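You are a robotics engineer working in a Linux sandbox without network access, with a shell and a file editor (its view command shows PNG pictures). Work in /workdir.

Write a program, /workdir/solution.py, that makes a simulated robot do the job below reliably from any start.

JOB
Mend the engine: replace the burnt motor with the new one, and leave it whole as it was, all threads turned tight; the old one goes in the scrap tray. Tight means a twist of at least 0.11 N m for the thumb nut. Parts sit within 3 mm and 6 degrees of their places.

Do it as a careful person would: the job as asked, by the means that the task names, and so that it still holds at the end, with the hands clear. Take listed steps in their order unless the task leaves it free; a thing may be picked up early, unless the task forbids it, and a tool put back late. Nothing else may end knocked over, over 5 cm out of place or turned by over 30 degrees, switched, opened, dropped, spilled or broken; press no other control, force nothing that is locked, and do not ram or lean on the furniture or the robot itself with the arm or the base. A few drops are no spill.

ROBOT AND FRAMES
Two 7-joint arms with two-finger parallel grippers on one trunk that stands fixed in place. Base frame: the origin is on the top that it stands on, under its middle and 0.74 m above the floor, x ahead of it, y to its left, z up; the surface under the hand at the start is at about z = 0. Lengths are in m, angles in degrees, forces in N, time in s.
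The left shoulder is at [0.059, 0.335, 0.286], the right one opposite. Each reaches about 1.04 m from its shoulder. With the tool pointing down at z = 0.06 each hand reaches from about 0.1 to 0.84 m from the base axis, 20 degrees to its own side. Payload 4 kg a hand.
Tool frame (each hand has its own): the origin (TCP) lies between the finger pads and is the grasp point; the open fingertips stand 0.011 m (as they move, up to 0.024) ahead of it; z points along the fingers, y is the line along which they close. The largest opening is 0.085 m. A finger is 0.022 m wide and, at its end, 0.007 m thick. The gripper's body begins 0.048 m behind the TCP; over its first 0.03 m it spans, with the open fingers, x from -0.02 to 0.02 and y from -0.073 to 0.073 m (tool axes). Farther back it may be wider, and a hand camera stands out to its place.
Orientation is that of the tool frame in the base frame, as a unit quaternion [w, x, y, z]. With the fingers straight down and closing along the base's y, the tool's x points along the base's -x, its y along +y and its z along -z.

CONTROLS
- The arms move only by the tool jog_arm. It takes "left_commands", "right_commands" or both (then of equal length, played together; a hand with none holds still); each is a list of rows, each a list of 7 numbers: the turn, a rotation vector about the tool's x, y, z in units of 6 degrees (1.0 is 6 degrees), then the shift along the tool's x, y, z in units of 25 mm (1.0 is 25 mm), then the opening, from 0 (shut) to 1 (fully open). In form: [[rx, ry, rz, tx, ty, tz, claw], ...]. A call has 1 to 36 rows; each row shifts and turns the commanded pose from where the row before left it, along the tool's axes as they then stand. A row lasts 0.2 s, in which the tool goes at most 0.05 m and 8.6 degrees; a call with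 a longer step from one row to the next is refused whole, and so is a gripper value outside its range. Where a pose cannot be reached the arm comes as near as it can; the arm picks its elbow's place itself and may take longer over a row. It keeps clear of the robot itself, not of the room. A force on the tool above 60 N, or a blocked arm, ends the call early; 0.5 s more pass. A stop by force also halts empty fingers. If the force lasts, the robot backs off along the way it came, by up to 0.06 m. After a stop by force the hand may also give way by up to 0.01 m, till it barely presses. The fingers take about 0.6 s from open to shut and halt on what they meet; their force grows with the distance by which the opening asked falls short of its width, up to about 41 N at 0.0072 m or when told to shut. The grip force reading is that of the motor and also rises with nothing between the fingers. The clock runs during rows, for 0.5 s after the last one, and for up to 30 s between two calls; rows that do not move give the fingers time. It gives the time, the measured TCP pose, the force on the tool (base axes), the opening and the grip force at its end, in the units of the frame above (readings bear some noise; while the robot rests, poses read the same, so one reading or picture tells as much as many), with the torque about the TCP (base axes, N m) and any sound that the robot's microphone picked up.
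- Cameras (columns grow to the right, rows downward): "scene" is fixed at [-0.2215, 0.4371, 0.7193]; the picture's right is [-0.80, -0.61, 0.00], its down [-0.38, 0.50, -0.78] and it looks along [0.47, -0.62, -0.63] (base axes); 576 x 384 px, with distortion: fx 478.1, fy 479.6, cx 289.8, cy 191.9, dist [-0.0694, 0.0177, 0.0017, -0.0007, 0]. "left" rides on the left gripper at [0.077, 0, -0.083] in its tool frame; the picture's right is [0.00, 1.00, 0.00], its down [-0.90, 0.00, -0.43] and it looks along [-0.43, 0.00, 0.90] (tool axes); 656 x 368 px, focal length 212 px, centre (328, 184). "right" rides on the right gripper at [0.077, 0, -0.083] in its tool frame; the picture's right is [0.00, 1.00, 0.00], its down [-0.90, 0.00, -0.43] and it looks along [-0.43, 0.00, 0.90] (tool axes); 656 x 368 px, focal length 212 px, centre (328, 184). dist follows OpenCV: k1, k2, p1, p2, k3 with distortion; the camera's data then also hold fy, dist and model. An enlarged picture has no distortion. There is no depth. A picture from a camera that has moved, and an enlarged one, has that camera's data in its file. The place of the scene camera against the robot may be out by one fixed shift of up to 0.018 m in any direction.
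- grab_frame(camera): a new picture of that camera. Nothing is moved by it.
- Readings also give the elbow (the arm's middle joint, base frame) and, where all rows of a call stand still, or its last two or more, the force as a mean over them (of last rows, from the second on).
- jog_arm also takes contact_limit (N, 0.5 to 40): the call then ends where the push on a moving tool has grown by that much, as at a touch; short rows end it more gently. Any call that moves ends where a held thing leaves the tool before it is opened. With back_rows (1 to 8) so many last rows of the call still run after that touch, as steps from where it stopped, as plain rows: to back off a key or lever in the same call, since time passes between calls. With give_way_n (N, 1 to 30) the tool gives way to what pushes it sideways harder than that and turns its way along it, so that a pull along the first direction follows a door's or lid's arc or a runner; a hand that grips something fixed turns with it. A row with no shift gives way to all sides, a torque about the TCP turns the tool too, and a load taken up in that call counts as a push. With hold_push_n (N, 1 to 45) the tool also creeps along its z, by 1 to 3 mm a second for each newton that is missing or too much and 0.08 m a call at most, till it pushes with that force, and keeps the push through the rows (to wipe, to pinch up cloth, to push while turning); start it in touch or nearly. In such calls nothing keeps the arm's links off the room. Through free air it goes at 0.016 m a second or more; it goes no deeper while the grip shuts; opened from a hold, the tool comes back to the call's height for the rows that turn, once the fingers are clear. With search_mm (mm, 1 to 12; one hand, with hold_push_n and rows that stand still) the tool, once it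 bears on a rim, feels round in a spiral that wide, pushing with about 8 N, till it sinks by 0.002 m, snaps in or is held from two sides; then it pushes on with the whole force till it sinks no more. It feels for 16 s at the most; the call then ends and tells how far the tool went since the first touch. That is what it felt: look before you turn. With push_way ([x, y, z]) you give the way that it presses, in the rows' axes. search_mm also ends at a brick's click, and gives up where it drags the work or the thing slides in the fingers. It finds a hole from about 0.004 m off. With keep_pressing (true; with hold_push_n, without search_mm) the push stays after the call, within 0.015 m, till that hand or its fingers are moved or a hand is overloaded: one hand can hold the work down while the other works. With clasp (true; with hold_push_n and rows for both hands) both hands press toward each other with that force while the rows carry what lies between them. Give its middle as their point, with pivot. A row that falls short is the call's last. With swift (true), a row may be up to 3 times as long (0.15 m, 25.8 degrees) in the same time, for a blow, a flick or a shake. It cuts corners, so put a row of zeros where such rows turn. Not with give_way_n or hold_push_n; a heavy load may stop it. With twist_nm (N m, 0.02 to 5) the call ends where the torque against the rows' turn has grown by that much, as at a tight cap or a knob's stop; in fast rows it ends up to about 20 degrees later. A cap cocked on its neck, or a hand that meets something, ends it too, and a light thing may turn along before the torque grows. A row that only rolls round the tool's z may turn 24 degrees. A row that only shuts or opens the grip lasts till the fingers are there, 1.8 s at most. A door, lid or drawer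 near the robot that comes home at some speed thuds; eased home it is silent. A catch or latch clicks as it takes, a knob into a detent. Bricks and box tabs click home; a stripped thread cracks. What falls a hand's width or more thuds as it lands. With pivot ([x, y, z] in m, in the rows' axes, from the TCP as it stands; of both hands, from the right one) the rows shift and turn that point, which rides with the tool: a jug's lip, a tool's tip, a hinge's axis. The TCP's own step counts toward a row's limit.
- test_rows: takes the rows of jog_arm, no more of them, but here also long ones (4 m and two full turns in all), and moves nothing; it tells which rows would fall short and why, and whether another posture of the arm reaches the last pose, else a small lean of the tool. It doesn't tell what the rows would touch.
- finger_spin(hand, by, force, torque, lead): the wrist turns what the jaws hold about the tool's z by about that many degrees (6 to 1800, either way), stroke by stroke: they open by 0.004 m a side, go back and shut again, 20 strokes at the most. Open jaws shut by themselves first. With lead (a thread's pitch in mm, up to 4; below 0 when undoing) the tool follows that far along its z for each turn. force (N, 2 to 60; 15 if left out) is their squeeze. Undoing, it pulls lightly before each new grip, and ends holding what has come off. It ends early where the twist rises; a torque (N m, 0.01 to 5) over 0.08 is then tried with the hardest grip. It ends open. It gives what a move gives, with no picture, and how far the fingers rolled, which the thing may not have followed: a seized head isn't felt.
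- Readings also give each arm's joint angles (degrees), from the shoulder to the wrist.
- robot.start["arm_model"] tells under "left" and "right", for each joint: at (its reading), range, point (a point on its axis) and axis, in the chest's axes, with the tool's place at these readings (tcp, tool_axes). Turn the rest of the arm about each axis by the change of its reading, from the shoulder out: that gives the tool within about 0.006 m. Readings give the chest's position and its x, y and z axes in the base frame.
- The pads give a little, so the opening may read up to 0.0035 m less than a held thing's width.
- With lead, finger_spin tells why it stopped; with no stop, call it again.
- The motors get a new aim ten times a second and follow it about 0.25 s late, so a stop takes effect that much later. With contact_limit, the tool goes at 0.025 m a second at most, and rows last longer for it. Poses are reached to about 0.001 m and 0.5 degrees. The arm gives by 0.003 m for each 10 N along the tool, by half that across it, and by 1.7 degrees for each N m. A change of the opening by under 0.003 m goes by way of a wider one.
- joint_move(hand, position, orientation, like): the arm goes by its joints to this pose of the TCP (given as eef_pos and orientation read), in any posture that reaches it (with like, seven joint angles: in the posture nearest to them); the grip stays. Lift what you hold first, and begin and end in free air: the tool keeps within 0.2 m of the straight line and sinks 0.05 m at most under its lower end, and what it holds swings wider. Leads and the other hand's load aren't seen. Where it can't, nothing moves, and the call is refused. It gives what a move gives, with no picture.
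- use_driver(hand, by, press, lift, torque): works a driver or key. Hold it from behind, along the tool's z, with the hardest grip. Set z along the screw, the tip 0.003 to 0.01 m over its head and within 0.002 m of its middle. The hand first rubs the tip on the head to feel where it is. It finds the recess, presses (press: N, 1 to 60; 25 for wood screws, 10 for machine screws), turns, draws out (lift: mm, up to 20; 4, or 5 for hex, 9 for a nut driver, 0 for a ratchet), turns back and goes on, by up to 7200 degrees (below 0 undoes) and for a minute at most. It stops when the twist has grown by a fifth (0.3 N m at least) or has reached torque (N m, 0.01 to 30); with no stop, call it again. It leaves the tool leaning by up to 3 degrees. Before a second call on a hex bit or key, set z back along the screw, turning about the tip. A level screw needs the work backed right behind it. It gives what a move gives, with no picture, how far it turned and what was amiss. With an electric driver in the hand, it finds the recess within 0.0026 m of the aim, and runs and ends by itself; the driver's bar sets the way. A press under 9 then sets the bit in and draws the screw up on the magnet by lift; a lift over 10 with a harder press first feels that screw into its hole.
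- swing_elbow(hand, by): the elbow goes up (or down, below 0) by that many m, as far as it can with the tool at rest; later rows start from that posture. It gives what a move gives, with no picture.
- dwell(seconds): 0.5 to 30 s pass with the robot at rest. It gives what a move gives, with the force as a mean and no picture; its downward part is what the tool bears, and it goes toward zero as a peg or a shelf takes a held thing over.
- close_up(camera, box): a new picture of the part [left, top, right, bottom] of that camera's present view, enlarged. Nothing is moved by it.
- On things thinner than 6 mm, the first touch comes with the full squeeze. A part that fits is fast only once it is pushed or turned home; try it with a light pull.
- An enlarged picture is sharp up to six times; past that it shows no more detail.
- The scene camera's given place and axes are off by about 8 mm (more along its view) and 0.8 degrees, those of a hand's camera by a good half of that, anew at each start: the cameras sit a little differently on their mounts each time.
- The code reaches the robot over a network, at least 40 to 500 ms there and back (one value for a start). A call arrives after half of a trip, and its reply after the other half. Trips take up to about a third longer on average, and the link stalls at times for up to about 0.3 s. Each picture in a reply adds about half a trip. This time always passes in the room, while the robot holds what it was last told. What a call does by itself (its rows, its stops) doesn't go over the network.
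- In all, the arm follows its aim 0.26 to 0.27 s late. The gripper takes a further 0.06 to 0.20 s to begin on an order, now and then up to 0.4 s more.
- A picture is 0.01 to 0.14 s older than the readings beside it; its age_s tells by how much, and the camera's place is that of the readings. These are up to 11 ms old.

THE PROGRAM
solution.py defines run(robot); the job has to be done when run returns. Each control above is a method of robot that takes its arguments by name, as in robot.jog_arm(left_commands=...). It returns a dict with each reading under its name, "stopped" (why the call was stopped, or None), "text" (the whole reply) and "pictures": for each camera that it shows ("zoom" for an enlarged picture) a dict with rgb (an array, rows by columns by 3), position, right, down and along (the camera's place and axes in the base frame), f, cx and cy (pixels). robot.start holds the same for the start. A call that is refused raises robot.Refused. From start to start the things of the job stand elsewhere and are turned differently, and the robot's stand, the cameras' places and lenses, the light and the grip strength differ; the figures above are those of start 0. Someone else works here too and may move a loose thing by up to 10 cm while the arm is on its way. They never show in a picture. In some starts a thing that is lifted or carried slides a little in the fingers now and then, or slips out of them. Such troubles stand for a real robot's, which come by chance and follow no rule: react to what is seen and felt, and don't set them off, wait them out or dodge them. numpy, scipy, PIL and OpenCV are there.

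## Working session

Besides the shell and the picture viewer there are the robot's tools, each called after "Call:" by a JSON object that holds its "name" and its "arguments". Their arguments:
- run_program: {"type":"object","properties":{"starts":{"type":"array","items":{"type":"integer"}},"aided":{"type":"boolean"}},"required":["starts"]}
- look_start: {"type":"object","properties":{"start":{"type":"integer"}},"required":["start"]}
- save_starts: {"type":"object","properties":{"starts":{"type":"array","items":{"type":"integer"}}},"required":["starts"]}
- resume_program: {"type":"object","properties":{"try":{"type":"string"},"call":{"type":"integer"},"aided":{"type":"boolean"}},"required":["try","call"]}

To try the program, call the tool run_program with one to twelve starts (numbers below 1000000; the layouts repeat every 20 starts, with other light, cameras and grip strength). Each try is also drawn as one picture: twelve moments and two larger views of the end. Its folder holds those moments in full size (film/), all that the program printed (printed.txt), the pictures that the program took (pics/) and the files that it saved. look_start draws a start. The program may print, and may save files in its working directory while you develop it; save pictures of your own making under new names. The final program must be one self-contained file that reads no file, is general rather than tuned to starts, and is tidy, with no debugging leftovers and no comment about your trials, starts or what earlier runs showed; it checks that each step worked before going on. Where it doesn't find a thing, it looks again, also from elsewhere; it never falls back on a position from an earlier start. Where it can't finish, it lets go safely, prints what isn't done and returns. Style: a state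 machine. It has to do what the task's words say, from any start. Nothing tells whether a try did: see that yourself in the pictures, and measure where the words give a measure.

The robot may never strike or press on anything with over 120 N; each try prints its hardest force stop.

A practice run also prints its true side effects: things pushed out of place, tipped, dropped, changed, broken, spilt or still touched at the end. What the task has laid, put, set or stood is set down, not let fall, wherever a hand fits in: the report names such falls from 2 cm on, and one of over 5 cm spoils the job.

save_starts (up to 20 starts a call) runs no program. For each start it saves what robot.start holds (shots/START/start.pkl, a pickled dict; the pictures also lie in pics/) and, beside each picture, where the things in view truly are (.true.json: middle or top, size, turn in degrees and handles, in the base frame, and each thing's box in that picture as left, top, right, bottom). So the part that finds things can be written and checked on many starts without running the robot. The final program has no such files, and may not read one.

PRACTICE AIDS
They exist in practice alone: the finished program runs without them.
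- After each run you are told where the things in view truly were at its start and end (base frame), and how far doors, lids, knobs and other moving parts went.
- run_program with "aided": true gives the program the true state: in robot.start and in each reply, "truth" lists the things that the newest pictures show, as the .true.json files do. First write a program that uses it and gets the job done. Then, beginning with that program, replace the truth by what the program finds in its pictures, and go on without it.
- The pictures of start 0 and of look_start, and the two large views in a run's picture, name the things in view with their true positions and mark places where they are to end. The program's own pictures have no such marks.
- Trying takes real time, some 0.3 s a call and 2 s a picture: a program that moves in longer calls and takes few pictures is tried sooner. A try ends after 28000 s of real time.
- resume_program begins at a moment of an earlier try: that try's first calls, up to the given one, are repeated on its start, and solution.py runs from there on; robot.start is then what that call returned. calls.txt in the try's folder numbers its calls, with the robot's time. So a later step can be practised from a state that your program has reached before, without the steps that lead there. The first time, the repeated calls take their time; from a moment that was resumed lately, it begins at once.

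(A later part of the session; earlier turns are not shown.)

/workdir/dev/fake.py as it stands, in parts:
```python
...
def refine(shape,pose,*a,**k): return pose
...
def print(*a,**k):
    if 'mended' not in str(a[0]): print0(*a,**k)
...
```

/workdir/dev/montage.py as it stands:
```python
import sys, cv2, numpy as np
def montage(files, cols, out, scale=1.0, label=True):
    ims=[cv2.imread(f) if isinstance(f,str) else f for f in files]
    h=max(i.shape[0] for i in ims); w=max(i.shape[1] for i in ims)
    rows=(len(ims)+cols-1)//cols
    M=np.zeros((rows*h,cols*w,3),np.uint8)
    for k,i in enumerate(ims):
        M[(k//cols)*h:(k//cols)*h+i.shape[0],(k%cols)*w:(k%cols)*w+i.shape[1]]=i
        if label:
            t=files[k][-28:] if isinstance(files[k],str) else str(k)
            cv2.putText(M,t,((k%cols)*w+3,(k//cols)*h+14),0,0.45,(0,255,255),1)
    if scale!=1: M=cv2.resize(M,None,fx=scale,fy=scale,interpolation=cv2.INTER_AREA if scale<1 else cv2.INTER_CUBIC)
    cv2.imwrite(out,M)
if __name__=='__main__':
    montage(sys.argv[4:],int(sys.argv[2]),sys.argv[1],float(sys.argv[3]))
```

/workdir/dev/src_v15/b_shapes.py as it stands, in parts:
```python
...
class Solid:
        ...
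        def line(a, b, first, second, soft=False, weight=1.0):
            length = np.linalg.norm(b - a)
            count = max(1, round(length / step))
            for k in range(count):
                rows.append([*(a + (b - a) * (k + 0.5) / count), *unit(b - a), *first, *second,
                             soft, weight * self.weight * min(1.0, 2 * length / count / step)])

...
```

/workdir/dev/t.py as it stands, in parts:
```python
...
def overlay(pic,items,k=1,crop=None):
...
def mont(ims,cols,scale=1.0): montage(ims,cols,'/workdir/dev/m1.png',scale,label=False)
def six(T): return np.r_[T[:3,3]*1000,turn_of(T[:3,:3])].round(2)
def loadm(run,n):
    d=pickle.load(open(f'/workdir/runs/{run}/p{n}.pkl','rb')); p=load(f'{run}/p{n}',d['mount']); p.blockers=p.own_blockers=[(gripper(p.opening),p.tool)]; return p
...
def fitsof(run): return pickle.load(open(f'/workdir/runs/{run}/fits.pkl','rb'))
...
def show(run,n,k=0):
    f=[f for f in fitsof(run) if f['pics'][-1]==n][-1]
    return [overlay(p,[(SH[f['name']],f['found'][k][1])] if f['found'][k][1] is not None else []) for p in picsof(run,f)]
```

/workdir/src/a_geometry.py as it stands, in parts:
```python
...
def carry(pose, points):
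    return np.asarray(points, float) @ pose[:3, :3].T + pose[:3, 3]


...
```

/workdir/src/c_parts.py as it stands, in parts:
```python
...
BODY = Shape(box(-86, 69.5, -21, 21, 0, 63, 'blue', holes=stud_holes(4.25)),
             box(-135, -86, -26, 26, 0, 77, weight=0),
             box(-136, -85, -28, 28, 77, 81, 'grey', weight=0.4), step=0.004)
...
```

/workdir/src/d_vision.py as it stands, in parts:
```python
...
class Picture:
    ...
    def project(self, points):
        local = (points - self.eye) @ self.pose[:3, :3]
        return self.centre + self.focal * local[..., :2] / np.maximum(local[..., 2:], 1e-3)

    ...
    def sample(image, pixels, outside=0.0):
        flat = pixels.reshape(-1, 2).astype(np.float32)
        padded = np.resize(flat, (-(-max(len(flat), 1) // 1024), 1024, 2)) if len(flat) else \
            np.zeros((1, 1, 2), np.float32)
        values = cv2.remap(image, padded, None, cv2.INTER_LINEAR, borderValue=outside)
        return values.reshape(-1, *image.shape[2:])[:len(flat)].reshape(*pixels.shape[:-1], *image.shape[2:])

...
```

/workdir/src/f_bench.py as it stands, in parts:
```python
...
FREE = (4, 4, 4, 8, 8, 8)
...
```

```bash
cd /workdir && python3 - <<'E'
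import sys; sys.path.insert(0,'dev')
from t import *
ims=[]
for n in (144,149,153,176,180,184,191,198,203):
    p=loadm('016_start13',n); ims.append(overlay(p,[]))
mont(ims,3)
E
cat runs/016_start13/log.txt | cut -c1-220 | head -90
```

```text
FIND body #140 t 313.1
    #143 314.8 l 2r w85  at [245.9 385.6 240.4] [-89.8   0.   -0.3] f[-0.5, 0.4, -0.5] tz-0.02 o84.8 q[54, -24, 49, 131, 20, 67, 74] 
  FIT locate body pics [144] n 797760 marks [0.69, 0.69, 0.63, 0.59] [313.8 315.4  27.8] yaw -99.8 tilt 89.5 | ERR [-0.2  0.4  2.8] true yaw -99.0 tilt 88 cpu 12.8
    #147 329.6 l 4r w85  at [259.4 317.4 138.9] [-89.7  -0.1   0.4] f[1.2, 0.1, 0.0] tz0.0 o84.8 q[65, 3, 66, 144, -5, 36, 95] 
    #148 330.5 l 1r w85  at [262.1 316.7 137.9] [-90.3   0.2   0.1] f[0.1, -0.1, 0.1] tz-0.02 o84.8 q[65, 4, 66, 144, -6, 35, 96] 
    #152 336.9 l 25r w85  at [264.2 317.3 138.2] [-269.7    0.    -0.3] f[0.6, 0.2, 0.3] tz0.01 o84.8 q[77, 33, 106, 144, -41, 54, -31] 
  FIT locate body pics [149, 153] n 35040 marks [0.64, 0.64, 0.62, 0.62] [313.4 314.2  26.9] yaw 80.7 tilt 89.3 | ERR [-0.6 -0.8  1.9] true yaw -99.0 tilt 88 cpu 2.1
FIND new motor #153 t 336.9
    #156 341.4 l 5r w85  at [228.2 198.3 241. ] [-269.8    0.    -0. ] f[-0.2, 0.7, 0.0] tz-0.01 o84.8 q[110, 48, 132, 129, -34, 88, -56] 
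  FIT locate new motor pics [157] n 884160 marks [0.33, 0.31, 0.29, 0.2] [273.9  84.9  12. ] yaw 162.2 tilt 90.0 | ERR [ 5.9 -5.1 -7. ] true yaw 155.0 tilt 17 cpu 14.6
    #160 358.6 l 6r w85  at [321.8  85.  119. ] [-269.8   -0.     0.3] f[0.3, -0.9, -0.1] tz0.02 o84.8 q[95, 63, 98, 120, -62, 84, -64] 
    #161 359.4 l 1r w85  at [322.3  86.3 123.3] [-269.8   -0.2   -0.5] f[0.0, -0.2, 0.1] tz-0.03 o85.3 q[95, 63, 100, 121, -62, 84, -64] 
    #165 365.9 l 25r w85  at [323.5  86.6 122.3] [-89.8   0.1   0.2] f[-0.4, 0.1, 0.6] tz0.0 o84.9 q[86, 34, 63, 120, -39, 51, 89] 
  FIT locate new motor pics [162, 166] n 14016 marks [0.65, 0.64, 0.48, 0.47] [267.6  89.8  19.1] yaw 154.8 tilt 17.1 | ERR [-0.4 -0.2  0.1] true yaw 155.0 tilt 17 cpu 1.8
PICK body #166 t 365.9
    #169 374.8 l 28r w79  at [312.7 375.5 113.5] [ 80.1 -39.6   6.9] f[-0.8, 0.4, -0.6] tz-0.05 o79.4 q[5, 57, 73, 121, -51, 98, 22] 
  FIT confirm body pics [170] n 328 marks [0.25, 0.18, 0.17] [313.5 316.1  27.5] yaw 78.9 tilt 89.9 | ERR [-0.5  1.1  2.5] true yaw -99.0 tilt 88 cpu 0.2
!! PICK, body: it is not where it was
RECOVER body #170 t 374.8
    #171 376.2 l 1r w79  at [312.8 375.5 113.6] [ 79.9 -39.5   6.9] f[0.6, 1.0, -0.6] tz0.01 o79.4 q[5, 57, 73, 121, -51, 98, 22] 
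    #172 378.7 l 9r w79 {'contact_limit': 7} at [316.3 403.6 149.1] [ 79.9 -39.5   6.9] f[0.8, 0.3, -0.2] tz-0.01 o79.4 q[2, 52, 73, 116, -46, 100, 18] 
FIND body #172 t 378.7
    #175 381.3 l 7r w85  at [363.2 314.4 239.7] [-269.6    0.1   -0.1] f[-0.4, 0.4, -1.1] tz0.0 o85.1 q[63, 53, 118, 117, -45, 94, -26] 
  FIT locate body pics [176] n 905280 marks [0.68, 0.61, 0.61, 0.6] [293.  319.9  27.9] yaw -98.7 tilt 90.0 | ERR [-21.    4.9   2.9] true yaw -99.0 tilt 88 cpu 13.9
    #179 397.7 l 5r w85  at [352.3 361.7 137.7] [-269.6   -0.1    0.1] f[0.1, -0.5, 0.7] tz0.0 o85.1 q[52, 57, 105, 130, -55, 79, -11] 
    #183 399.9 l 4r w85  at [253.1 279.6 138.9] [89.9  0.2 -0.2] f[-0.5, 0.6, -0.9] tz0.0 o85.1 q[76, 58, 122, 144, -47, 81, -16] 
  FIT locate body pics [180, 184] n 35040 marks [0.67, 0.67, 0.67, 0.62] [293.2 318.7  24.8] yaw -99.4 tilt 91.3 | ERR [-20.8   3.7  -0.2] true yaw -99.0 tilt 88 cpu 2.4
PICK body #184 t 399.9
    #186 406.2 l 14r w85  at [340.8 254.  279.1] [-15.2  -0.2   0.1] f[0.6, -0.8, -0.8] tz-0.02 o85.1 q[94, 27, 110, 114, -26, 78, 39] 
    #187 412.0 JOINT_MOVE [0.3406, 0.2542, 0.2795] [26.4, -0.4, 11.8, 112.4, -0.2, 68.1, 0.5] None
    #190 416.5 l 17r w79  at [292.3 261.1 115. ] [-99.   40.4  -7.8] f[0.0, -0.1, 0.2] tz-0.03 o79.1 q[49, 32, -7, 128, 38, 59, 12] 
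  FIT confirm body pics [191] n 328 marks [0.73, 0.73, 0.73] [292.9 317.8  25.4] yaw -99.7 tilt 91.4 | ERR [-21.1   2.8   0.4] true yaw -99.0 tilt 88 cpu 0.2
    #192 420.8 l 16r w79 {'contact_limit': 6} at [301.9 310.8  56.8] [-99.   41.3  -8.1] f[-0.1, 0.5, 0.1] tz-0.01 o79.1 q[47, 42, 0, 134, 50, 44, 2] 
    #193 422.6 l 1r w0  at [301.6 310.3  56.9] [-99.2  41.1  -8.4] f[-0.2, 0.2, -0.1] tz-0.03 o62.6 q[48, 42, 0, 135, 51, 44, 2] 
    #194 425.4 l 10r w0 {'contact_limit': 7} at [302.1 309.3 106.6] [-99.3  40.9  -8.3] f[-0.4, 0.0, -3.3] tz0.04 o62.6 q[45, 32, -3, 134, 45, 52, 11] 
  HOLD 0.063 False [-28.1  31.4  31.5] [-40.  -68.9  57.9]
LAY_ASIDE body #194 t 425.4
    #197 433.6 l 22r w0  at [580.4 485.5 142.7] [ -0.3   0.1 -49.9] f[-0.2, -0.6, -2.5] tz-0.03 o62.6 q[-76, 78, -89, 128, 128, 56, -70] 
  FIT check_hold body pics [198] n 1 marks [0.67] [611.7 474.8 137.8] yaw -90.9 tilt 90.4 | ERR [ -0.3 -21.2   0.8] true yaw -97.0 tilt 90 cpu 0.1
  FIT check_hold body pics [198] n 1431 marks [0.29, 0.26, 0.14] [611.4 475.1 108.8] yaw -0.2 tilt 90.1 | ERR [ -0.6 -20.9 -28.2] true yaw -97.0 tilt 90 cpu 0.2
  HELD body stayed True ready False | was [611.7 475.  137.7] yaw -72.3 tilt 90.3 | ERR [ -0.3 -21.    0.7] true yaw -97.0 tilt 90 | now  ERR [ -0.3 -21.2   0.8]
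    #199 436.0 l 6r w0 {'contact_limit': 5} at [583.1 481.4 113.7] [  0.4   0.4 -50.2] f[-0.5, 0.8, -0.4] tz-0.01 o62.6 q[-74, 82, -86, 129, 134, 58, -72] 
    #200 437.9 l 9r w0 {'contact_limit': 4} at [582.9 480.7 108.4] [  0.3   0.2 -50.1] f[-0.1, -0.3, 0.6] tz0.0 o62.6 q[-74, 83, -85, 129, 135, 58, -72] stopped in row 6 (left hand): the force on the tool changed by as m
    #201 438.9 l 1r w79  at [583.  481.1 108.6] [  0.5  -0.1 -49.8] f[-0.7, -0.2, -0.1] tz0.03 o78.4 q[-74, 82, -86, 128, 134, 57, -72] 
    #202 441.4 l 9r w79 {'contact_limit': 7} at [548.8 481.2 137.7] [  0.4  -0.1 -49.8] f[-0.3, -0.3, -0.3] tz0.01 o78.4 q[-78, 78, -89, 133, 129, 57, -73] 
  FIT confirm body pics [203] n 328 marks [0.64, 0.64, 0.64] [614.1 467.7 102.3] yaw -114.3 tilt 91.0 | ERR [  0.1 -22.3   0.3] true yaw -91.0 tilt 89 cpu 0.2
PICK body #203 t 441.4
    #206 448.9 l 29r w58  at [613.3 423.4 144.5] [-90.6  40.9  -0.9] f[0.5, 0.0, -0.1] tz0.02 o58.5 q[-13, 58, -50, 79, 75, 94, 42] 
  FIT confirm body pics [207] n 328 marks [0.28, 0.0, 0.0] [613.1 469.4 102.3] yaw -107.2 tilt 90.9 | ERR [ -0.9 -20.6   0.3] true yaw -91.0 tilt 89 cpu 0.2
!! PICK, body: it is not where it was
RECOVER body #207 t 448.9
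    #208 450.1 l 1r w58  at [613.2 423.7 145. ] [-90.6  40.8  -1. ] f[0.4, 0.9, -0.2] tz-0.01 o58.5 q[-13, 58, -50, 79, 75, 94, 42] 
    #209 452.6 l 9r w58 {'contact_limit': 7} at [613.6 394.  179.5] [-90.7  40.7  -1.1] f[0.2, 0.7, -0.3] tz0.0 o58.5 q[-10, 56, -50, 76, 72, 97, 43] 
FIND body #209 t 452.6
    #212 454.9 l 6r w85  at [563.1 467.5 241.3] [-89.9   0.3  -0.2] f[-1.2, -0.1, -0.4] tz0.01 o85.3 q[-48, 51, -74, 74, 49, 88, 70] 
  FIT locate body pics [213] n 969000 marks [0.48, 0.47, 0.45, 0.38] [613.3 476.6 103. ] yaw 123.8 tilt 89.7 | ERR [ -0.7 -13.4   1. ] true yaw -91.0 tilt 89 cpu 14.0
    #216 470.1 l 1r w85  at [564.2 478.9 215.1] [-90.    0.1  -0.2] f[0.5, -1.3, 4.6] tz-0.09 o85.8 q[-49, 53, -73, 76, 50, 85, 71] 
    #220 476.5 l 25r w85  at [561.3 478.4 213.2] [89.8 -0.1  0.6] f[2.2, 1.0, 6.5] tz-0.05 o85.0 q[-34, 37, -31, 77, 20, 72, -88] 
  FIT locate body pics [217, 221] n 43800 marks [0.29, 0.23, 0.22, 0.17] [613.6 469.6 102.4] yaw -98.5 tilt 91.4 | ERR [ 90.6 -22.4  -0.6] true yaw -54.0 tilt 88 cpu 2.3
    #224 481.0 l 2r w85  at [574.9 469.9 207.2] [-269.8    1.6    0.7] f[0.2, -1.3, 10.0] tz-0.03 o80.7 q[-31, 39, -30, 75, 21, 72, -91] stopped in row 2 (left hand): the force on the tool passed its limit at 62 N (the r
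!! FIND, body: the hand did not get there (stopped in row 2 (left hand): the force on the tool passed its limit at 62 N (the readings are from after the stop); the commanded pose is now the measured one)
RECOVER body #224 t 481.0
    #225 483.2 l 1r w85  at [574.  472.5 215. ] [-269.4    2.1    1.1] f[-2.1, 0.4, 11.1] tz0.07 o86.8 q[-30, 38, -30, 74, 21, 74, -91] 
    #226 485.7 l 9r w85 {'contact_limit': 7} at [575.4 468.5 248.3] [-269.8    1.2   -0.1] f[-0.2, -0.3, -0.9] tz0.0 o85.1 q[-31, 36, -30, 72, 19, 77, -89] 
FIND body #226 t 485.7
    #229 486.9 l 1r w85  at [563.5 469.4 239.8] [-269.9    0.2    0.1] f[0.0, -0.3, 0.2] tz0.01 o85.1 q[-32, 35, -30, 75, 18, 75, -88] 
  FIT locate body pics [230] n 1058400 marks [0.68, 0.68, 0.43, 0.34] [542.4 504.3 102.8] yaw 3.3 tilt 90.7 | ERR [21.4  5.3  0.8] true yaw 15.0 tilt 89 cpu 14.9
    #233 503.3 l 2r w85  at [589.7 503.6 215.4] [-269.8   -0.4    0.6] f[-0.2, -1.5, 6.5] tz0.05 o85.6 q[-33, 41, -29, 68, 19, 76, -85] 
    #234 504.2 l 1r w85  at [591.  504.  214.2] [-269.8    0.1   -0.1] f[-0.5, -2.4, 8.3] tz0.09 o86.3 q[-33, 41, -30, 69, 20, 75, -86] 
    #238 506.2 l 3r w85  at [493.6 506.3 210.9] [-269.8    0.3   -0.6] f[2.8, 0.4, 8.5] tz-0.01 o84.4 q[-43, 30, -33, 90, 18, 64, -84] 
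    #239 507.1 l 1r w85  at [489.4 505.  212. ] [-269.8   -0.2    0.2] f[2.7, 0.0, 7.0] tz-0.02 o84.5 q[-44, 30, -33, 90, 17, 65, -83] 
  FIT locate body pics [235, 240] n 43800 marks [0.2, 0.18, 0.18, 0.14] [543.1 489.   27.4] yaw -91.9 tilt 95.2 | ERR [101.1 -15.  -75.6] true yaw -177.0 tilt 90 cpu 2.4
    #243 512.0 l 3r w85  at [509.  476.7 197.4] [-269.8    1.4    0.1] f[-0.7, -0.6, 9.8] tz0.05 o77.2 q[-37, 31, -30, 90, 19, 63, -89] stopped in row 3 (left hand): the force on the tool passed its limit at 60 N (the re
!! FIND, body: the hand did not get there (stopped in row 3 (left hand): the force on the tool passed its limit at 60 N (the readings are from after the stop); the commanded pose is now the measured one)
RECOVER body #243 t 512.0
    #244 514.0 l 1r w85  at [510.8 478.7 210. ] [-269.5    2.     0.4] f[-0.8, -0.5, 16.3] tz0.1 o82.5 q[-36, 31, -30, 88, 19, 66, -89] 
    #245 516.5 l 9r w85 {'contact_limit': 7} at [507.4 474.5 240.6] [-270.     1.2    0.2] f[-0.1, 0.9, -0.4] tz0.0 o85.2 q[-37, 28, -31, 86, 16, 70, -86] 
FIND body #245 t 516.5
    #248 518.0 l 2r w85  at [478.4 448.5 238.5] [-269.9    0.    -0. ] f[0.4, 0.4, 0.0] tz-0.04 o85.2 q[-38, 24, -32, 93, 14, 67, -87] 
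  FIT locate body pics [249] n 1102200 marks [0.73, 0.73, 0.73, 0.22] [468.4 507.9 102.9] yaw 3.3 tilt 90.1 | ERR [22.4  5.9  0.9] true yaw 14.0 tilt 89 cpu 16.5
    #252 536.0 l 3r w85  at [517.5 508.7 215.5] [-269.8   -0.4    0.6] f[-1.5, -1.9, 10.1] tz0.12 o86.3 q[-40, 33, -30, 84, 17, 69, -83] 
    #256 537.9 l 3r w85  at [419.4 510.5 211. ] [-269.8    0.2   -0.4] f[2.3, 0.7, 7.3] tz-0.01 o84.6 q[-51, 22, -33, 102, 14, 59, -77] 
    #257 538.8 l 1r w85  at [416.7 508.8 213.2] [-269.8    0.    -0. ] f[2.2, 1.1, 5.3] tz-0.04 o85.0 q[-51, 22, -33, 102, 13, 60, -77] 
  FIT locate body pics [253, 258] n 43800 marks [0.22, 0.22, 0.22, 0.18] [468.1 491.2  26.9] yaw -91.6 tilt 95.6 | ERR [100.1 -22.8 -76.1] true yaw -149.0 tilt 90 cpu 2.3
    #261 544.1 l 3r w85  at [399.9 512.1 190.2] [-269.7    0.3    0.6] f[-1.2, -2.4, 8.8] tz-0.02 o76.0 q[-51, 22, -30, 107, 14, 56, -76] stopped in row 3 (left hand): the force on the tool passed its limit at 60 N (the 
!! FIND, body: the hand did not get there (stopped in row 3 (left hand): the force on the tool passed its limit at 60 N (the readings are from after the stop); the commanded pose is now the measured one)
RECOVER body #261 t 544.1
    #262 550.2 l 1r w85  at [404.3 512.6 199.8] [-269.6    0.4    1.1] f[4.8, -2.5, 17.3] tz0.06 o80.5 q[-50, 22, -30, 105, 14, 58, -76] 
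    #263 552.7 l 9r w85 {'contact_limit': 7} at [398.8 510.1 233.3] [-269.6    0.3    1. ] f[0.4, 0.1, -0.8] tz-0.02 o85.1 q[-51, 18, -31, 102, 11, 63, -74] 
FIND body #263 t 552.7
```

View /workdir/dev/m1.png

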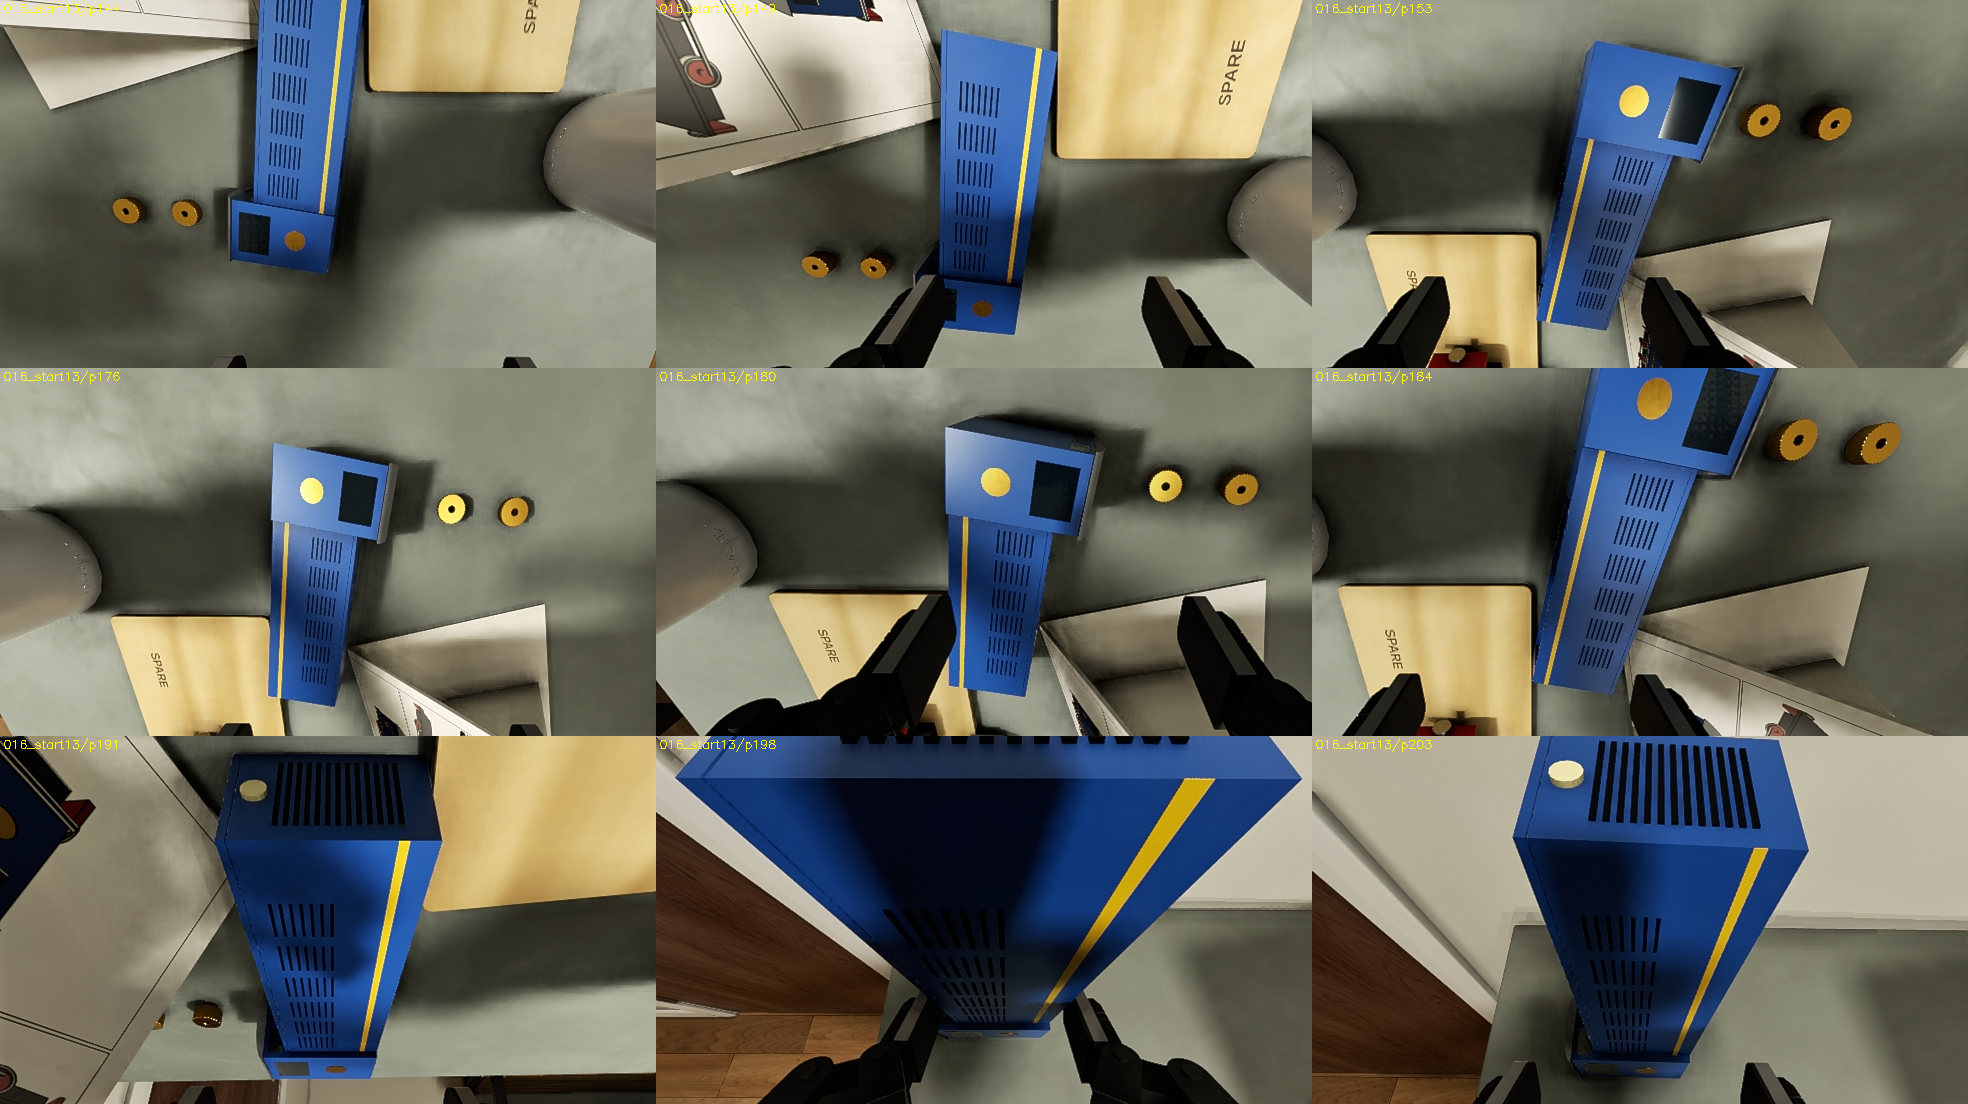

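```bash
cd /workdir && python3 - <<'E'
import sys; sys.path.insert(0,'dev')
from t import *
ims=[]
for n in (144,153,176,184,191,203,207,213):
    ims+=show('016_start13',n)
mont(ims[:12],3)
E
grep -n "ERR" dev/hooks.py | head; sed -n 1,200p dev/hooks.py
```

```text
38:        t = min(t, key=lambda t: np.linalg.norm(c - t['centre'])); s += f" | ERR {((c - t['centre'])*1000).round(1)} true yaw {t['yaw']} tilt {t['tilt']}"


# ======================================================= development hooks
import pickle, time, base64, traceback
np.set_printoptions(precision=4, suppress=True, linewidth=200)
LOG = open('log.txt', 'a')
def log(*a): print(*a, file=LOG, flush=True)
NAMES = {'body': ('engine body', (-.033, 0, .042)), 'clamp': ('motor clamp', (0, 0, .0075)), 'ballast block': ('ballast block', (0, 0, .006)),
         'circuit board': ('circuit board', (0, 0, .006)), 'front nut': ('thumb nut', (0, 0, .008)), 'rear nut': ('thumb nut', (0, 0, .008)),
         'new motor': ('new motor', (-.001, 0, .013)), 'burnt motor': ('burnt motor', (-.001, 0, .013)), 'chassis': ('engine chassis', (-.031, 0, .062)),
         'leaflet': ('engine leaflet', (0, 0, .133)), 'scrap tray': ('scrap tray', (0, 0, .01)), 'service board': ('service board', (-.031, 0, .011))}
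class Proxy:
    def __init__(s, robot, calls=0): s.r = robot; s.start = robot.start; s.Refused = robot.Refused; s.calls = calls; s.last = robot.start; s.truth = []
    def __getattr__(s, k):
        def f(**a):
            s.calls += 1
            d = STAGE and k == 'jog_arm' and STAGE(s, a)
            try: d = d or getattr(s.r, k)(**a)
            except s.Refused as e: log('    REFUSED', k, str(e)[:200]); raise
            if 'time_s' in d: s.last = d
            if k == 'close_up': s.truth = d.get('truth', []); s.pic = d['pictures']['zoom']
            if k == 'jog_arm':
                side = 'left' if 'left_commands' in a else 'right'; rows = a.pop(side + '_commands')
                w, x, y, z = d[side + '_orientation']; st = stance(frame(d[side + '_eef_pos'], Rotation.from_quat([x, y, z, w]).as_matrix()), -90)
                log(f"    #{s.calls} {d['time_s']} {side[0]} {len(rows)}r w{rows[-1][6]*85:.0f} {a or ''} at {(st[:3]*1000).round(1)} {st[3:].round(1)} f{d[side+'_ft_force']} tz{d[side+'_ft_torque'][2]} o{d[side+'_opening']*1000:.1f} q{[round(v) for v in d[side+'_joint angles']]} {(d['stopped'] or '')[:150].replace('the commanded pose is now the measured one','')}", *[l for l in d['text'].split('\n') if 'sound' in l[:20] or 'hear' in l[:20]])
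            elif k == 'test_rows':
                if 'every row is in reach' not in d['text']: log('    test_rows', d['text'][27:200])
            elif k == 'joint_move': log(f"    #{s.calls} {d['time_s']} JOINT_MOVE", d['left_eef_pos'], d['left_joint angles'], d['stopped'])
            elif k == 'finger_spin': log(f"    #{s.calls} {d['time_s']} spin", d['text'].split('truth')[0].split('\n')[-3:], d['left_eef_pos'], d['left_opening'])
            return d
        return f
def versus(thing, pose, truth):
    if pose is None: return 'none'
    name, c = NAMES.get(thing.name, (None, (0, 0, 0))); c = carry(pose, c)
    s = f"{(c*1000).round(1)} yaw {heading(pose):.1f} tilt {tilt(pose):.1f}"
    t = [t for t in truth if t['name'] == name]
    if t:
        t = min(t, key=lambda t: np.linalg.norm(c - t['centre'])); s += f" | ERR {((c - t['centre'])*1000).round(1)} true yaw {t['yaw']} tilt {t['tilt']}"
    return s
_look, _fits, _step, _calibrate = Worker.look, Worker.fits, Job.step, calibrate
def look(self, *a, **k):
    p = _look(self, *a, **k); p.number = ROBOT.calls; p.truth = ROBOT.truth
    pickle.dump(dict(pic=ROBOT.pic, p=self.hand.pose[:3, 3], R=self.hand.pose[:3, :3], opening=self.hand.opening, truth=ROBOT.truth, mount=self.mount), open(f'p{p.number}.pkl', 'wb'))
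    return p
FITS = []
def fits(self, thing, guesses, pictures, freedom, **k):
    t = time.process_time(); r = _fits(self, thing, guesses, pictures, freedom, **k); who = traceback.extract_stack()[-2].name
    log(f"  FIT {who} {thing.name} pics {[p.number for p in pictures]} n {sum(map(len, guesses))} marks {[round(m, 2) for m, _ in r[:4]]}", versus(thing, r[0][1], pictures[-1].truth), f'cpu {time.process_time()-t:.1f}')
    FITS.append(dict(who=who, name=thing.name, pics=[p.number for p in pictures], prior=thing.pose, found=r[:4], freedom=freedom, options=k, held=self.bench.held and self.bench.held.name, poses={t.name: t.pose for t in self.bench.things}))
    pickle.dump(FITS, open('fits.pkl', 'wb'))
    return r
def calibrate(views, engine):
    m, e = _calibrate(views, engine); log('  CAL', len(views), (m[:3, 3] * 1000).round(1), turn_of(m[:3, :3]).round(2), 'engine', (e[:2, 3] * 1000).round(1), round(heading(e), 2)); return m, e
def snapshot(self):
    b = self.bench
    return dict(things={t.name: {k: getattr(t, k) for k in ('pose', 'last', 'turns', 'tight', 'fallen') if hasattr(t, k)} for t in b.things}, held=b.held and b.held.name, hold=b.hold and tuple(b.hold),
                mount=self.mount, room=b.spare_room and b.spare_room.number, measured=self.engine_measured, width=self.hand.width, calls=ROBOT.calls)
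def step(self, state):
    if state is State.PLAN and self.surveyed: pickle.dump(snapshot(self), open(f's{ROBOT.calls}.pkl', 'wb'))
    else: log(f"{state.name} {self.part and self.part.name} #{ROBOT.calls} t {ROBOT.last['time_s']}")
    if STOP and STOP(self, state): return State.DONE
    r = _step(self, state)
    if state in (State.PICK, State.MAKE_ROOM) and self.bench.held: log('  HOLD', self.bench.hold.width, self.bench.hold.ready, (self.bench.hold.tool[:3, 3] * 1000).round(1), stance(self.bench.hold.tool, 0)[3:].round(1))
    return r
_check = Worker.check_hold
def check_hold(self):
    before = self.bench.hold; r = _check(self); part = self.bench.held
    log('  HELD', part.name, 'stayed', r, 'ready', self.bench.hold.ready, '| was', versus(part, self.hand.pose @ inverse(before.tool), ROBOT.truth), '| now', versus(part, part.pose, ROBOT.truth).split('|')[-1][:24]); return r
Worker.look, Worker.fits, Job.step, Worker.check_hold = look, fits, step, check_hold
_print = print
def print(*a, **k):
    if 'file' in k: _print(*a, **k)
    else: log('!!', *a)
STOP = SNAP = STAGE = None
def run(robot):
    try: run_(robot)
    except Exception as e: log(traceback.format_exc()); _print('CRASH', repr(e)[:100])
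def run_(robot):
    global ROBOT, JOB
    ROBOT = Proxy(robot)
    JOB = job = Job(ROBOT)
    if not SNAP: job.run()
    else:
        s = pickle.loads(base64.b64decode(SNAP[min(SNAP, key=lambda t: abs(t - robot.start['time_s']))])); b = job.bench; ROBOT.calls += s['calls']
        for t in b.things:
            t.fallen = s['things'][t.name]['pose'] is None and t.name != 'new motor'; t.__dict__.update(s['things'][t.name])
            if t.name == s['held']: b.held, b.hold = t, Hold(*s['hold'])
        job.mount, job.engine_measured, job.hand.width, job.surveyed = s['mount'], s['measured'], s['width'], True
        s['roompic']['rgb'] = cv2.imdecode(s['roompic']['rgb'], 1); b.spare_room = Picture(s['roompic'], job.mount); b.spare_room.number = s['room']
        state = State.PLAN
        while state is not State.DONE: state = job.step(state)
    log('END', ROBOT.last['time_s'])
```

View /workdir/dev/m1.png

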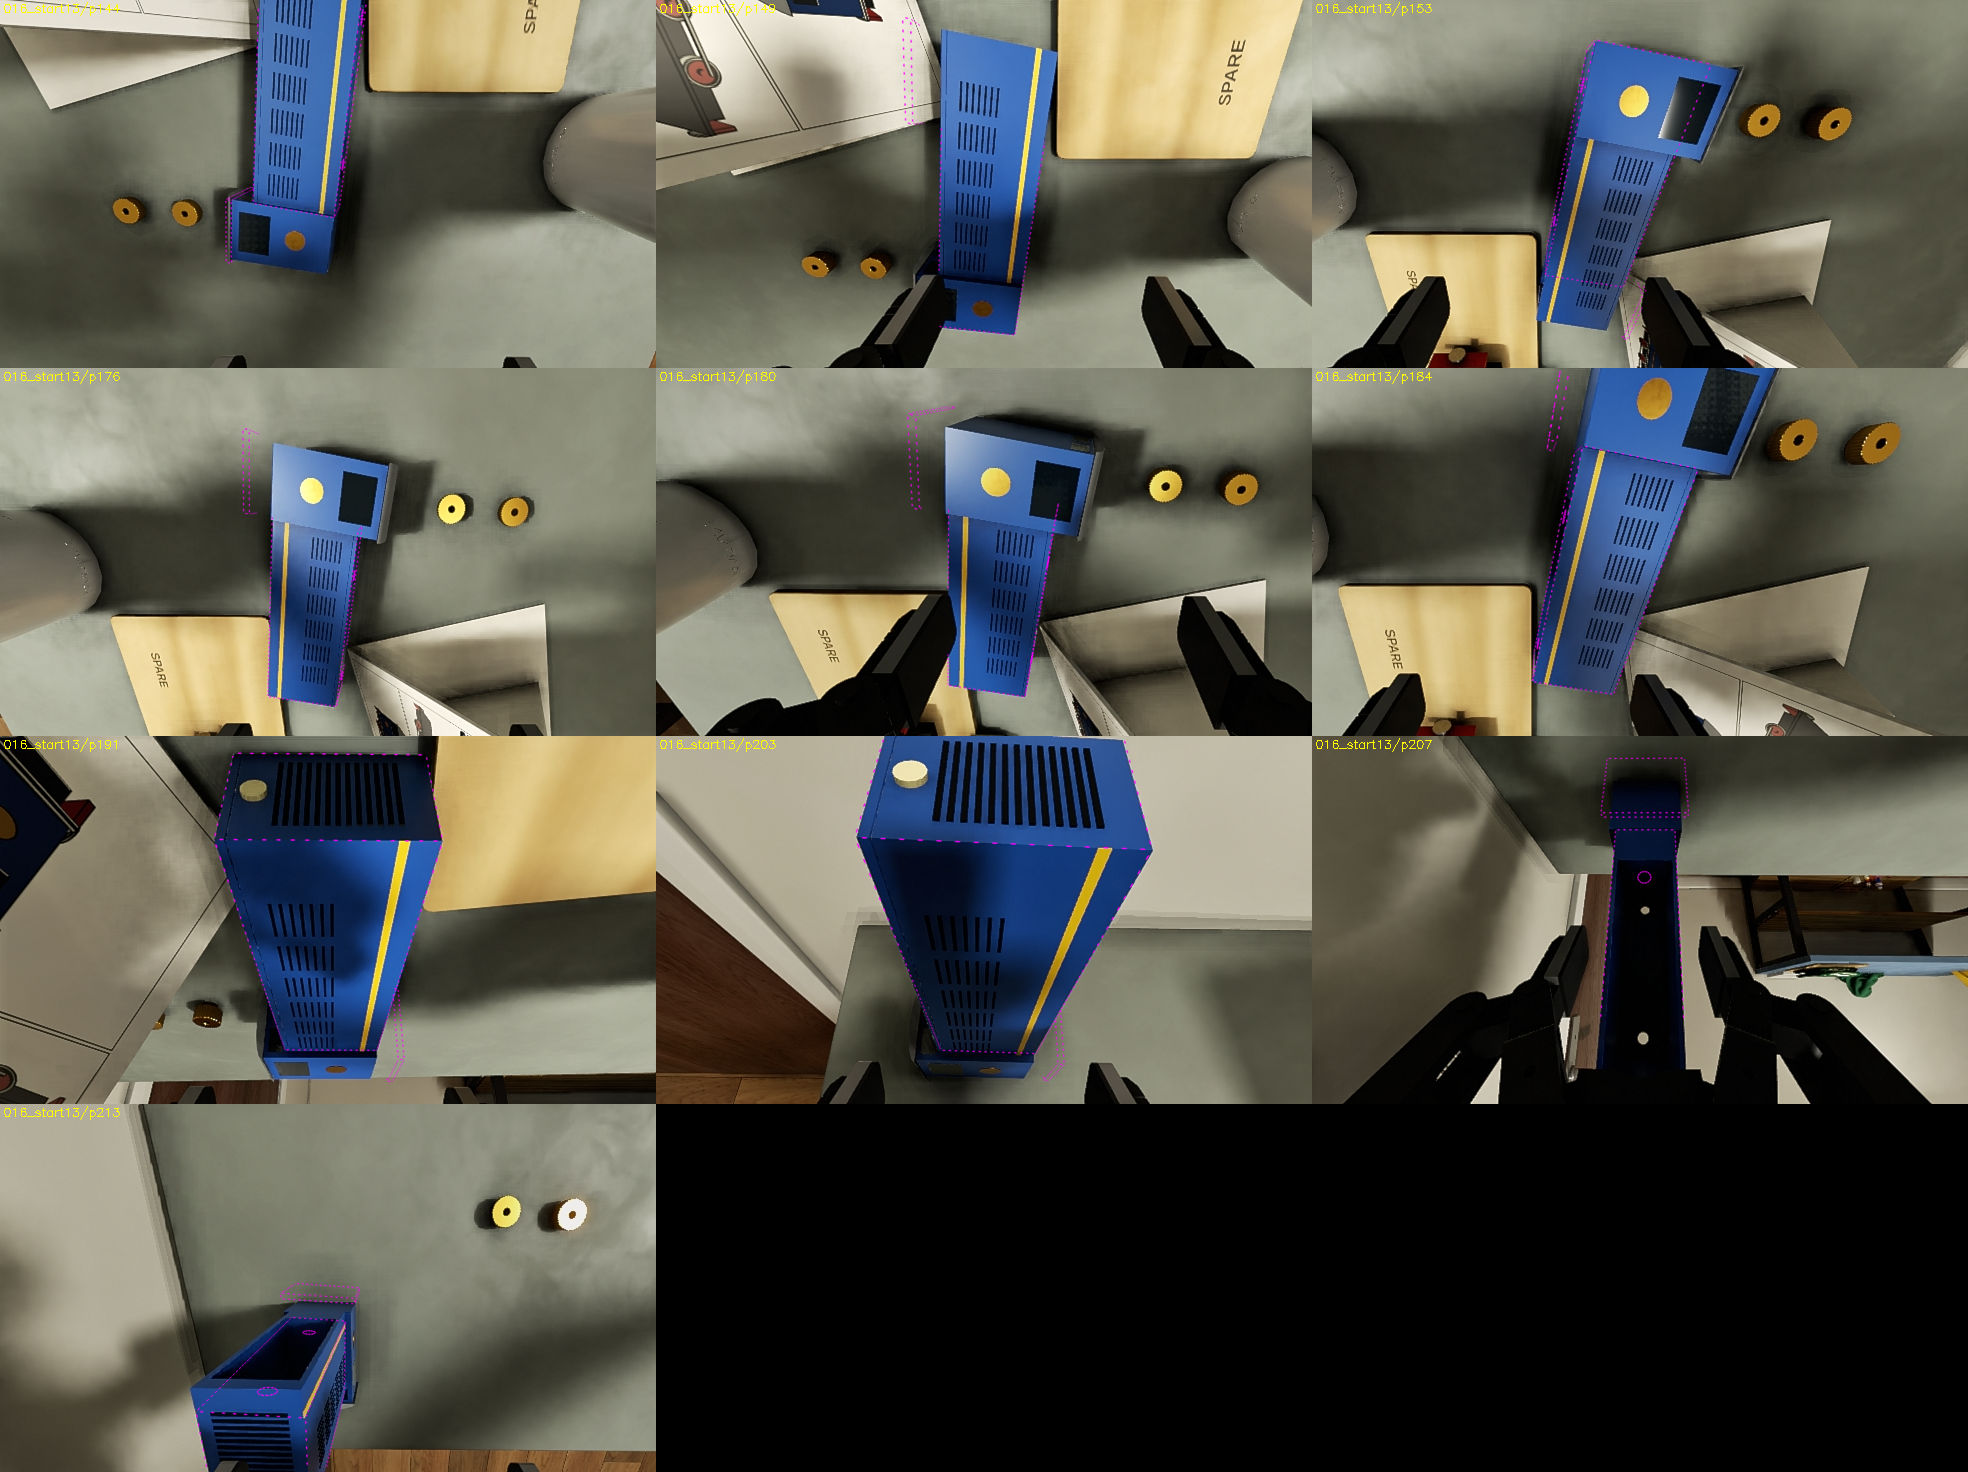

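```bash
cd /workdir && python3 - <<'E'
import sys; sys.path.insert(0,'dev')
from t import *
f=[f for f in fitsof('016_start13') if f['pics'][-1]==144][-1]; pose=f['found'][0][1]
P=[loadm('016_start13',n) for n in (149,153,180,184,191)]
pose=refine(BODY,pose,P,FREE if 'FREE' in globals() else (4,4,4,8,8,8),0.003); print(six(pose), pose[2,:3])
s=np.sign(pose[2,1])
ims=[]
for p in P[:4]:
  for y in (21,26):
    X,Z=np.meshgrid(np.arange(-145,80,0.25),np.arange(90,-10,-0.25))
    pts=carry(pose,np.stack([X,s*y+0*X,Z],-1)/1000)
    im=p.sample(p.rgb,p.project(pts))[:,:,::-1].copy()
    for x in range(-140,80,10): cv2.line(im,(int((x+145)*4),0),(int((x+145)*4),12),(0,0,255),1); cv2.putText(im,str(x),(int((x+145)*4)-12,24),0,0.35,(0,0,255),1)
    for z in range(0,90,10): cv2.line(im,(0,int((90-z)*4)),(900,int((90-z)*4)),(0,0,255),1) if z in(0,) else cv2.line(im,(0,int((90-z)*4)),(20,int((90-z)*4)),(0,0,255),1); cv2.putText(im,str(z),(22,int((90-z)*4)),0,0.35,(0,0,255),1)
    ims.append(im)
mont(ims,2)
E
```

```text
[266.75 288.81  24.07 -61.98  76.1  -75.51] [-0.0353 -0.9991  0.0221]
```

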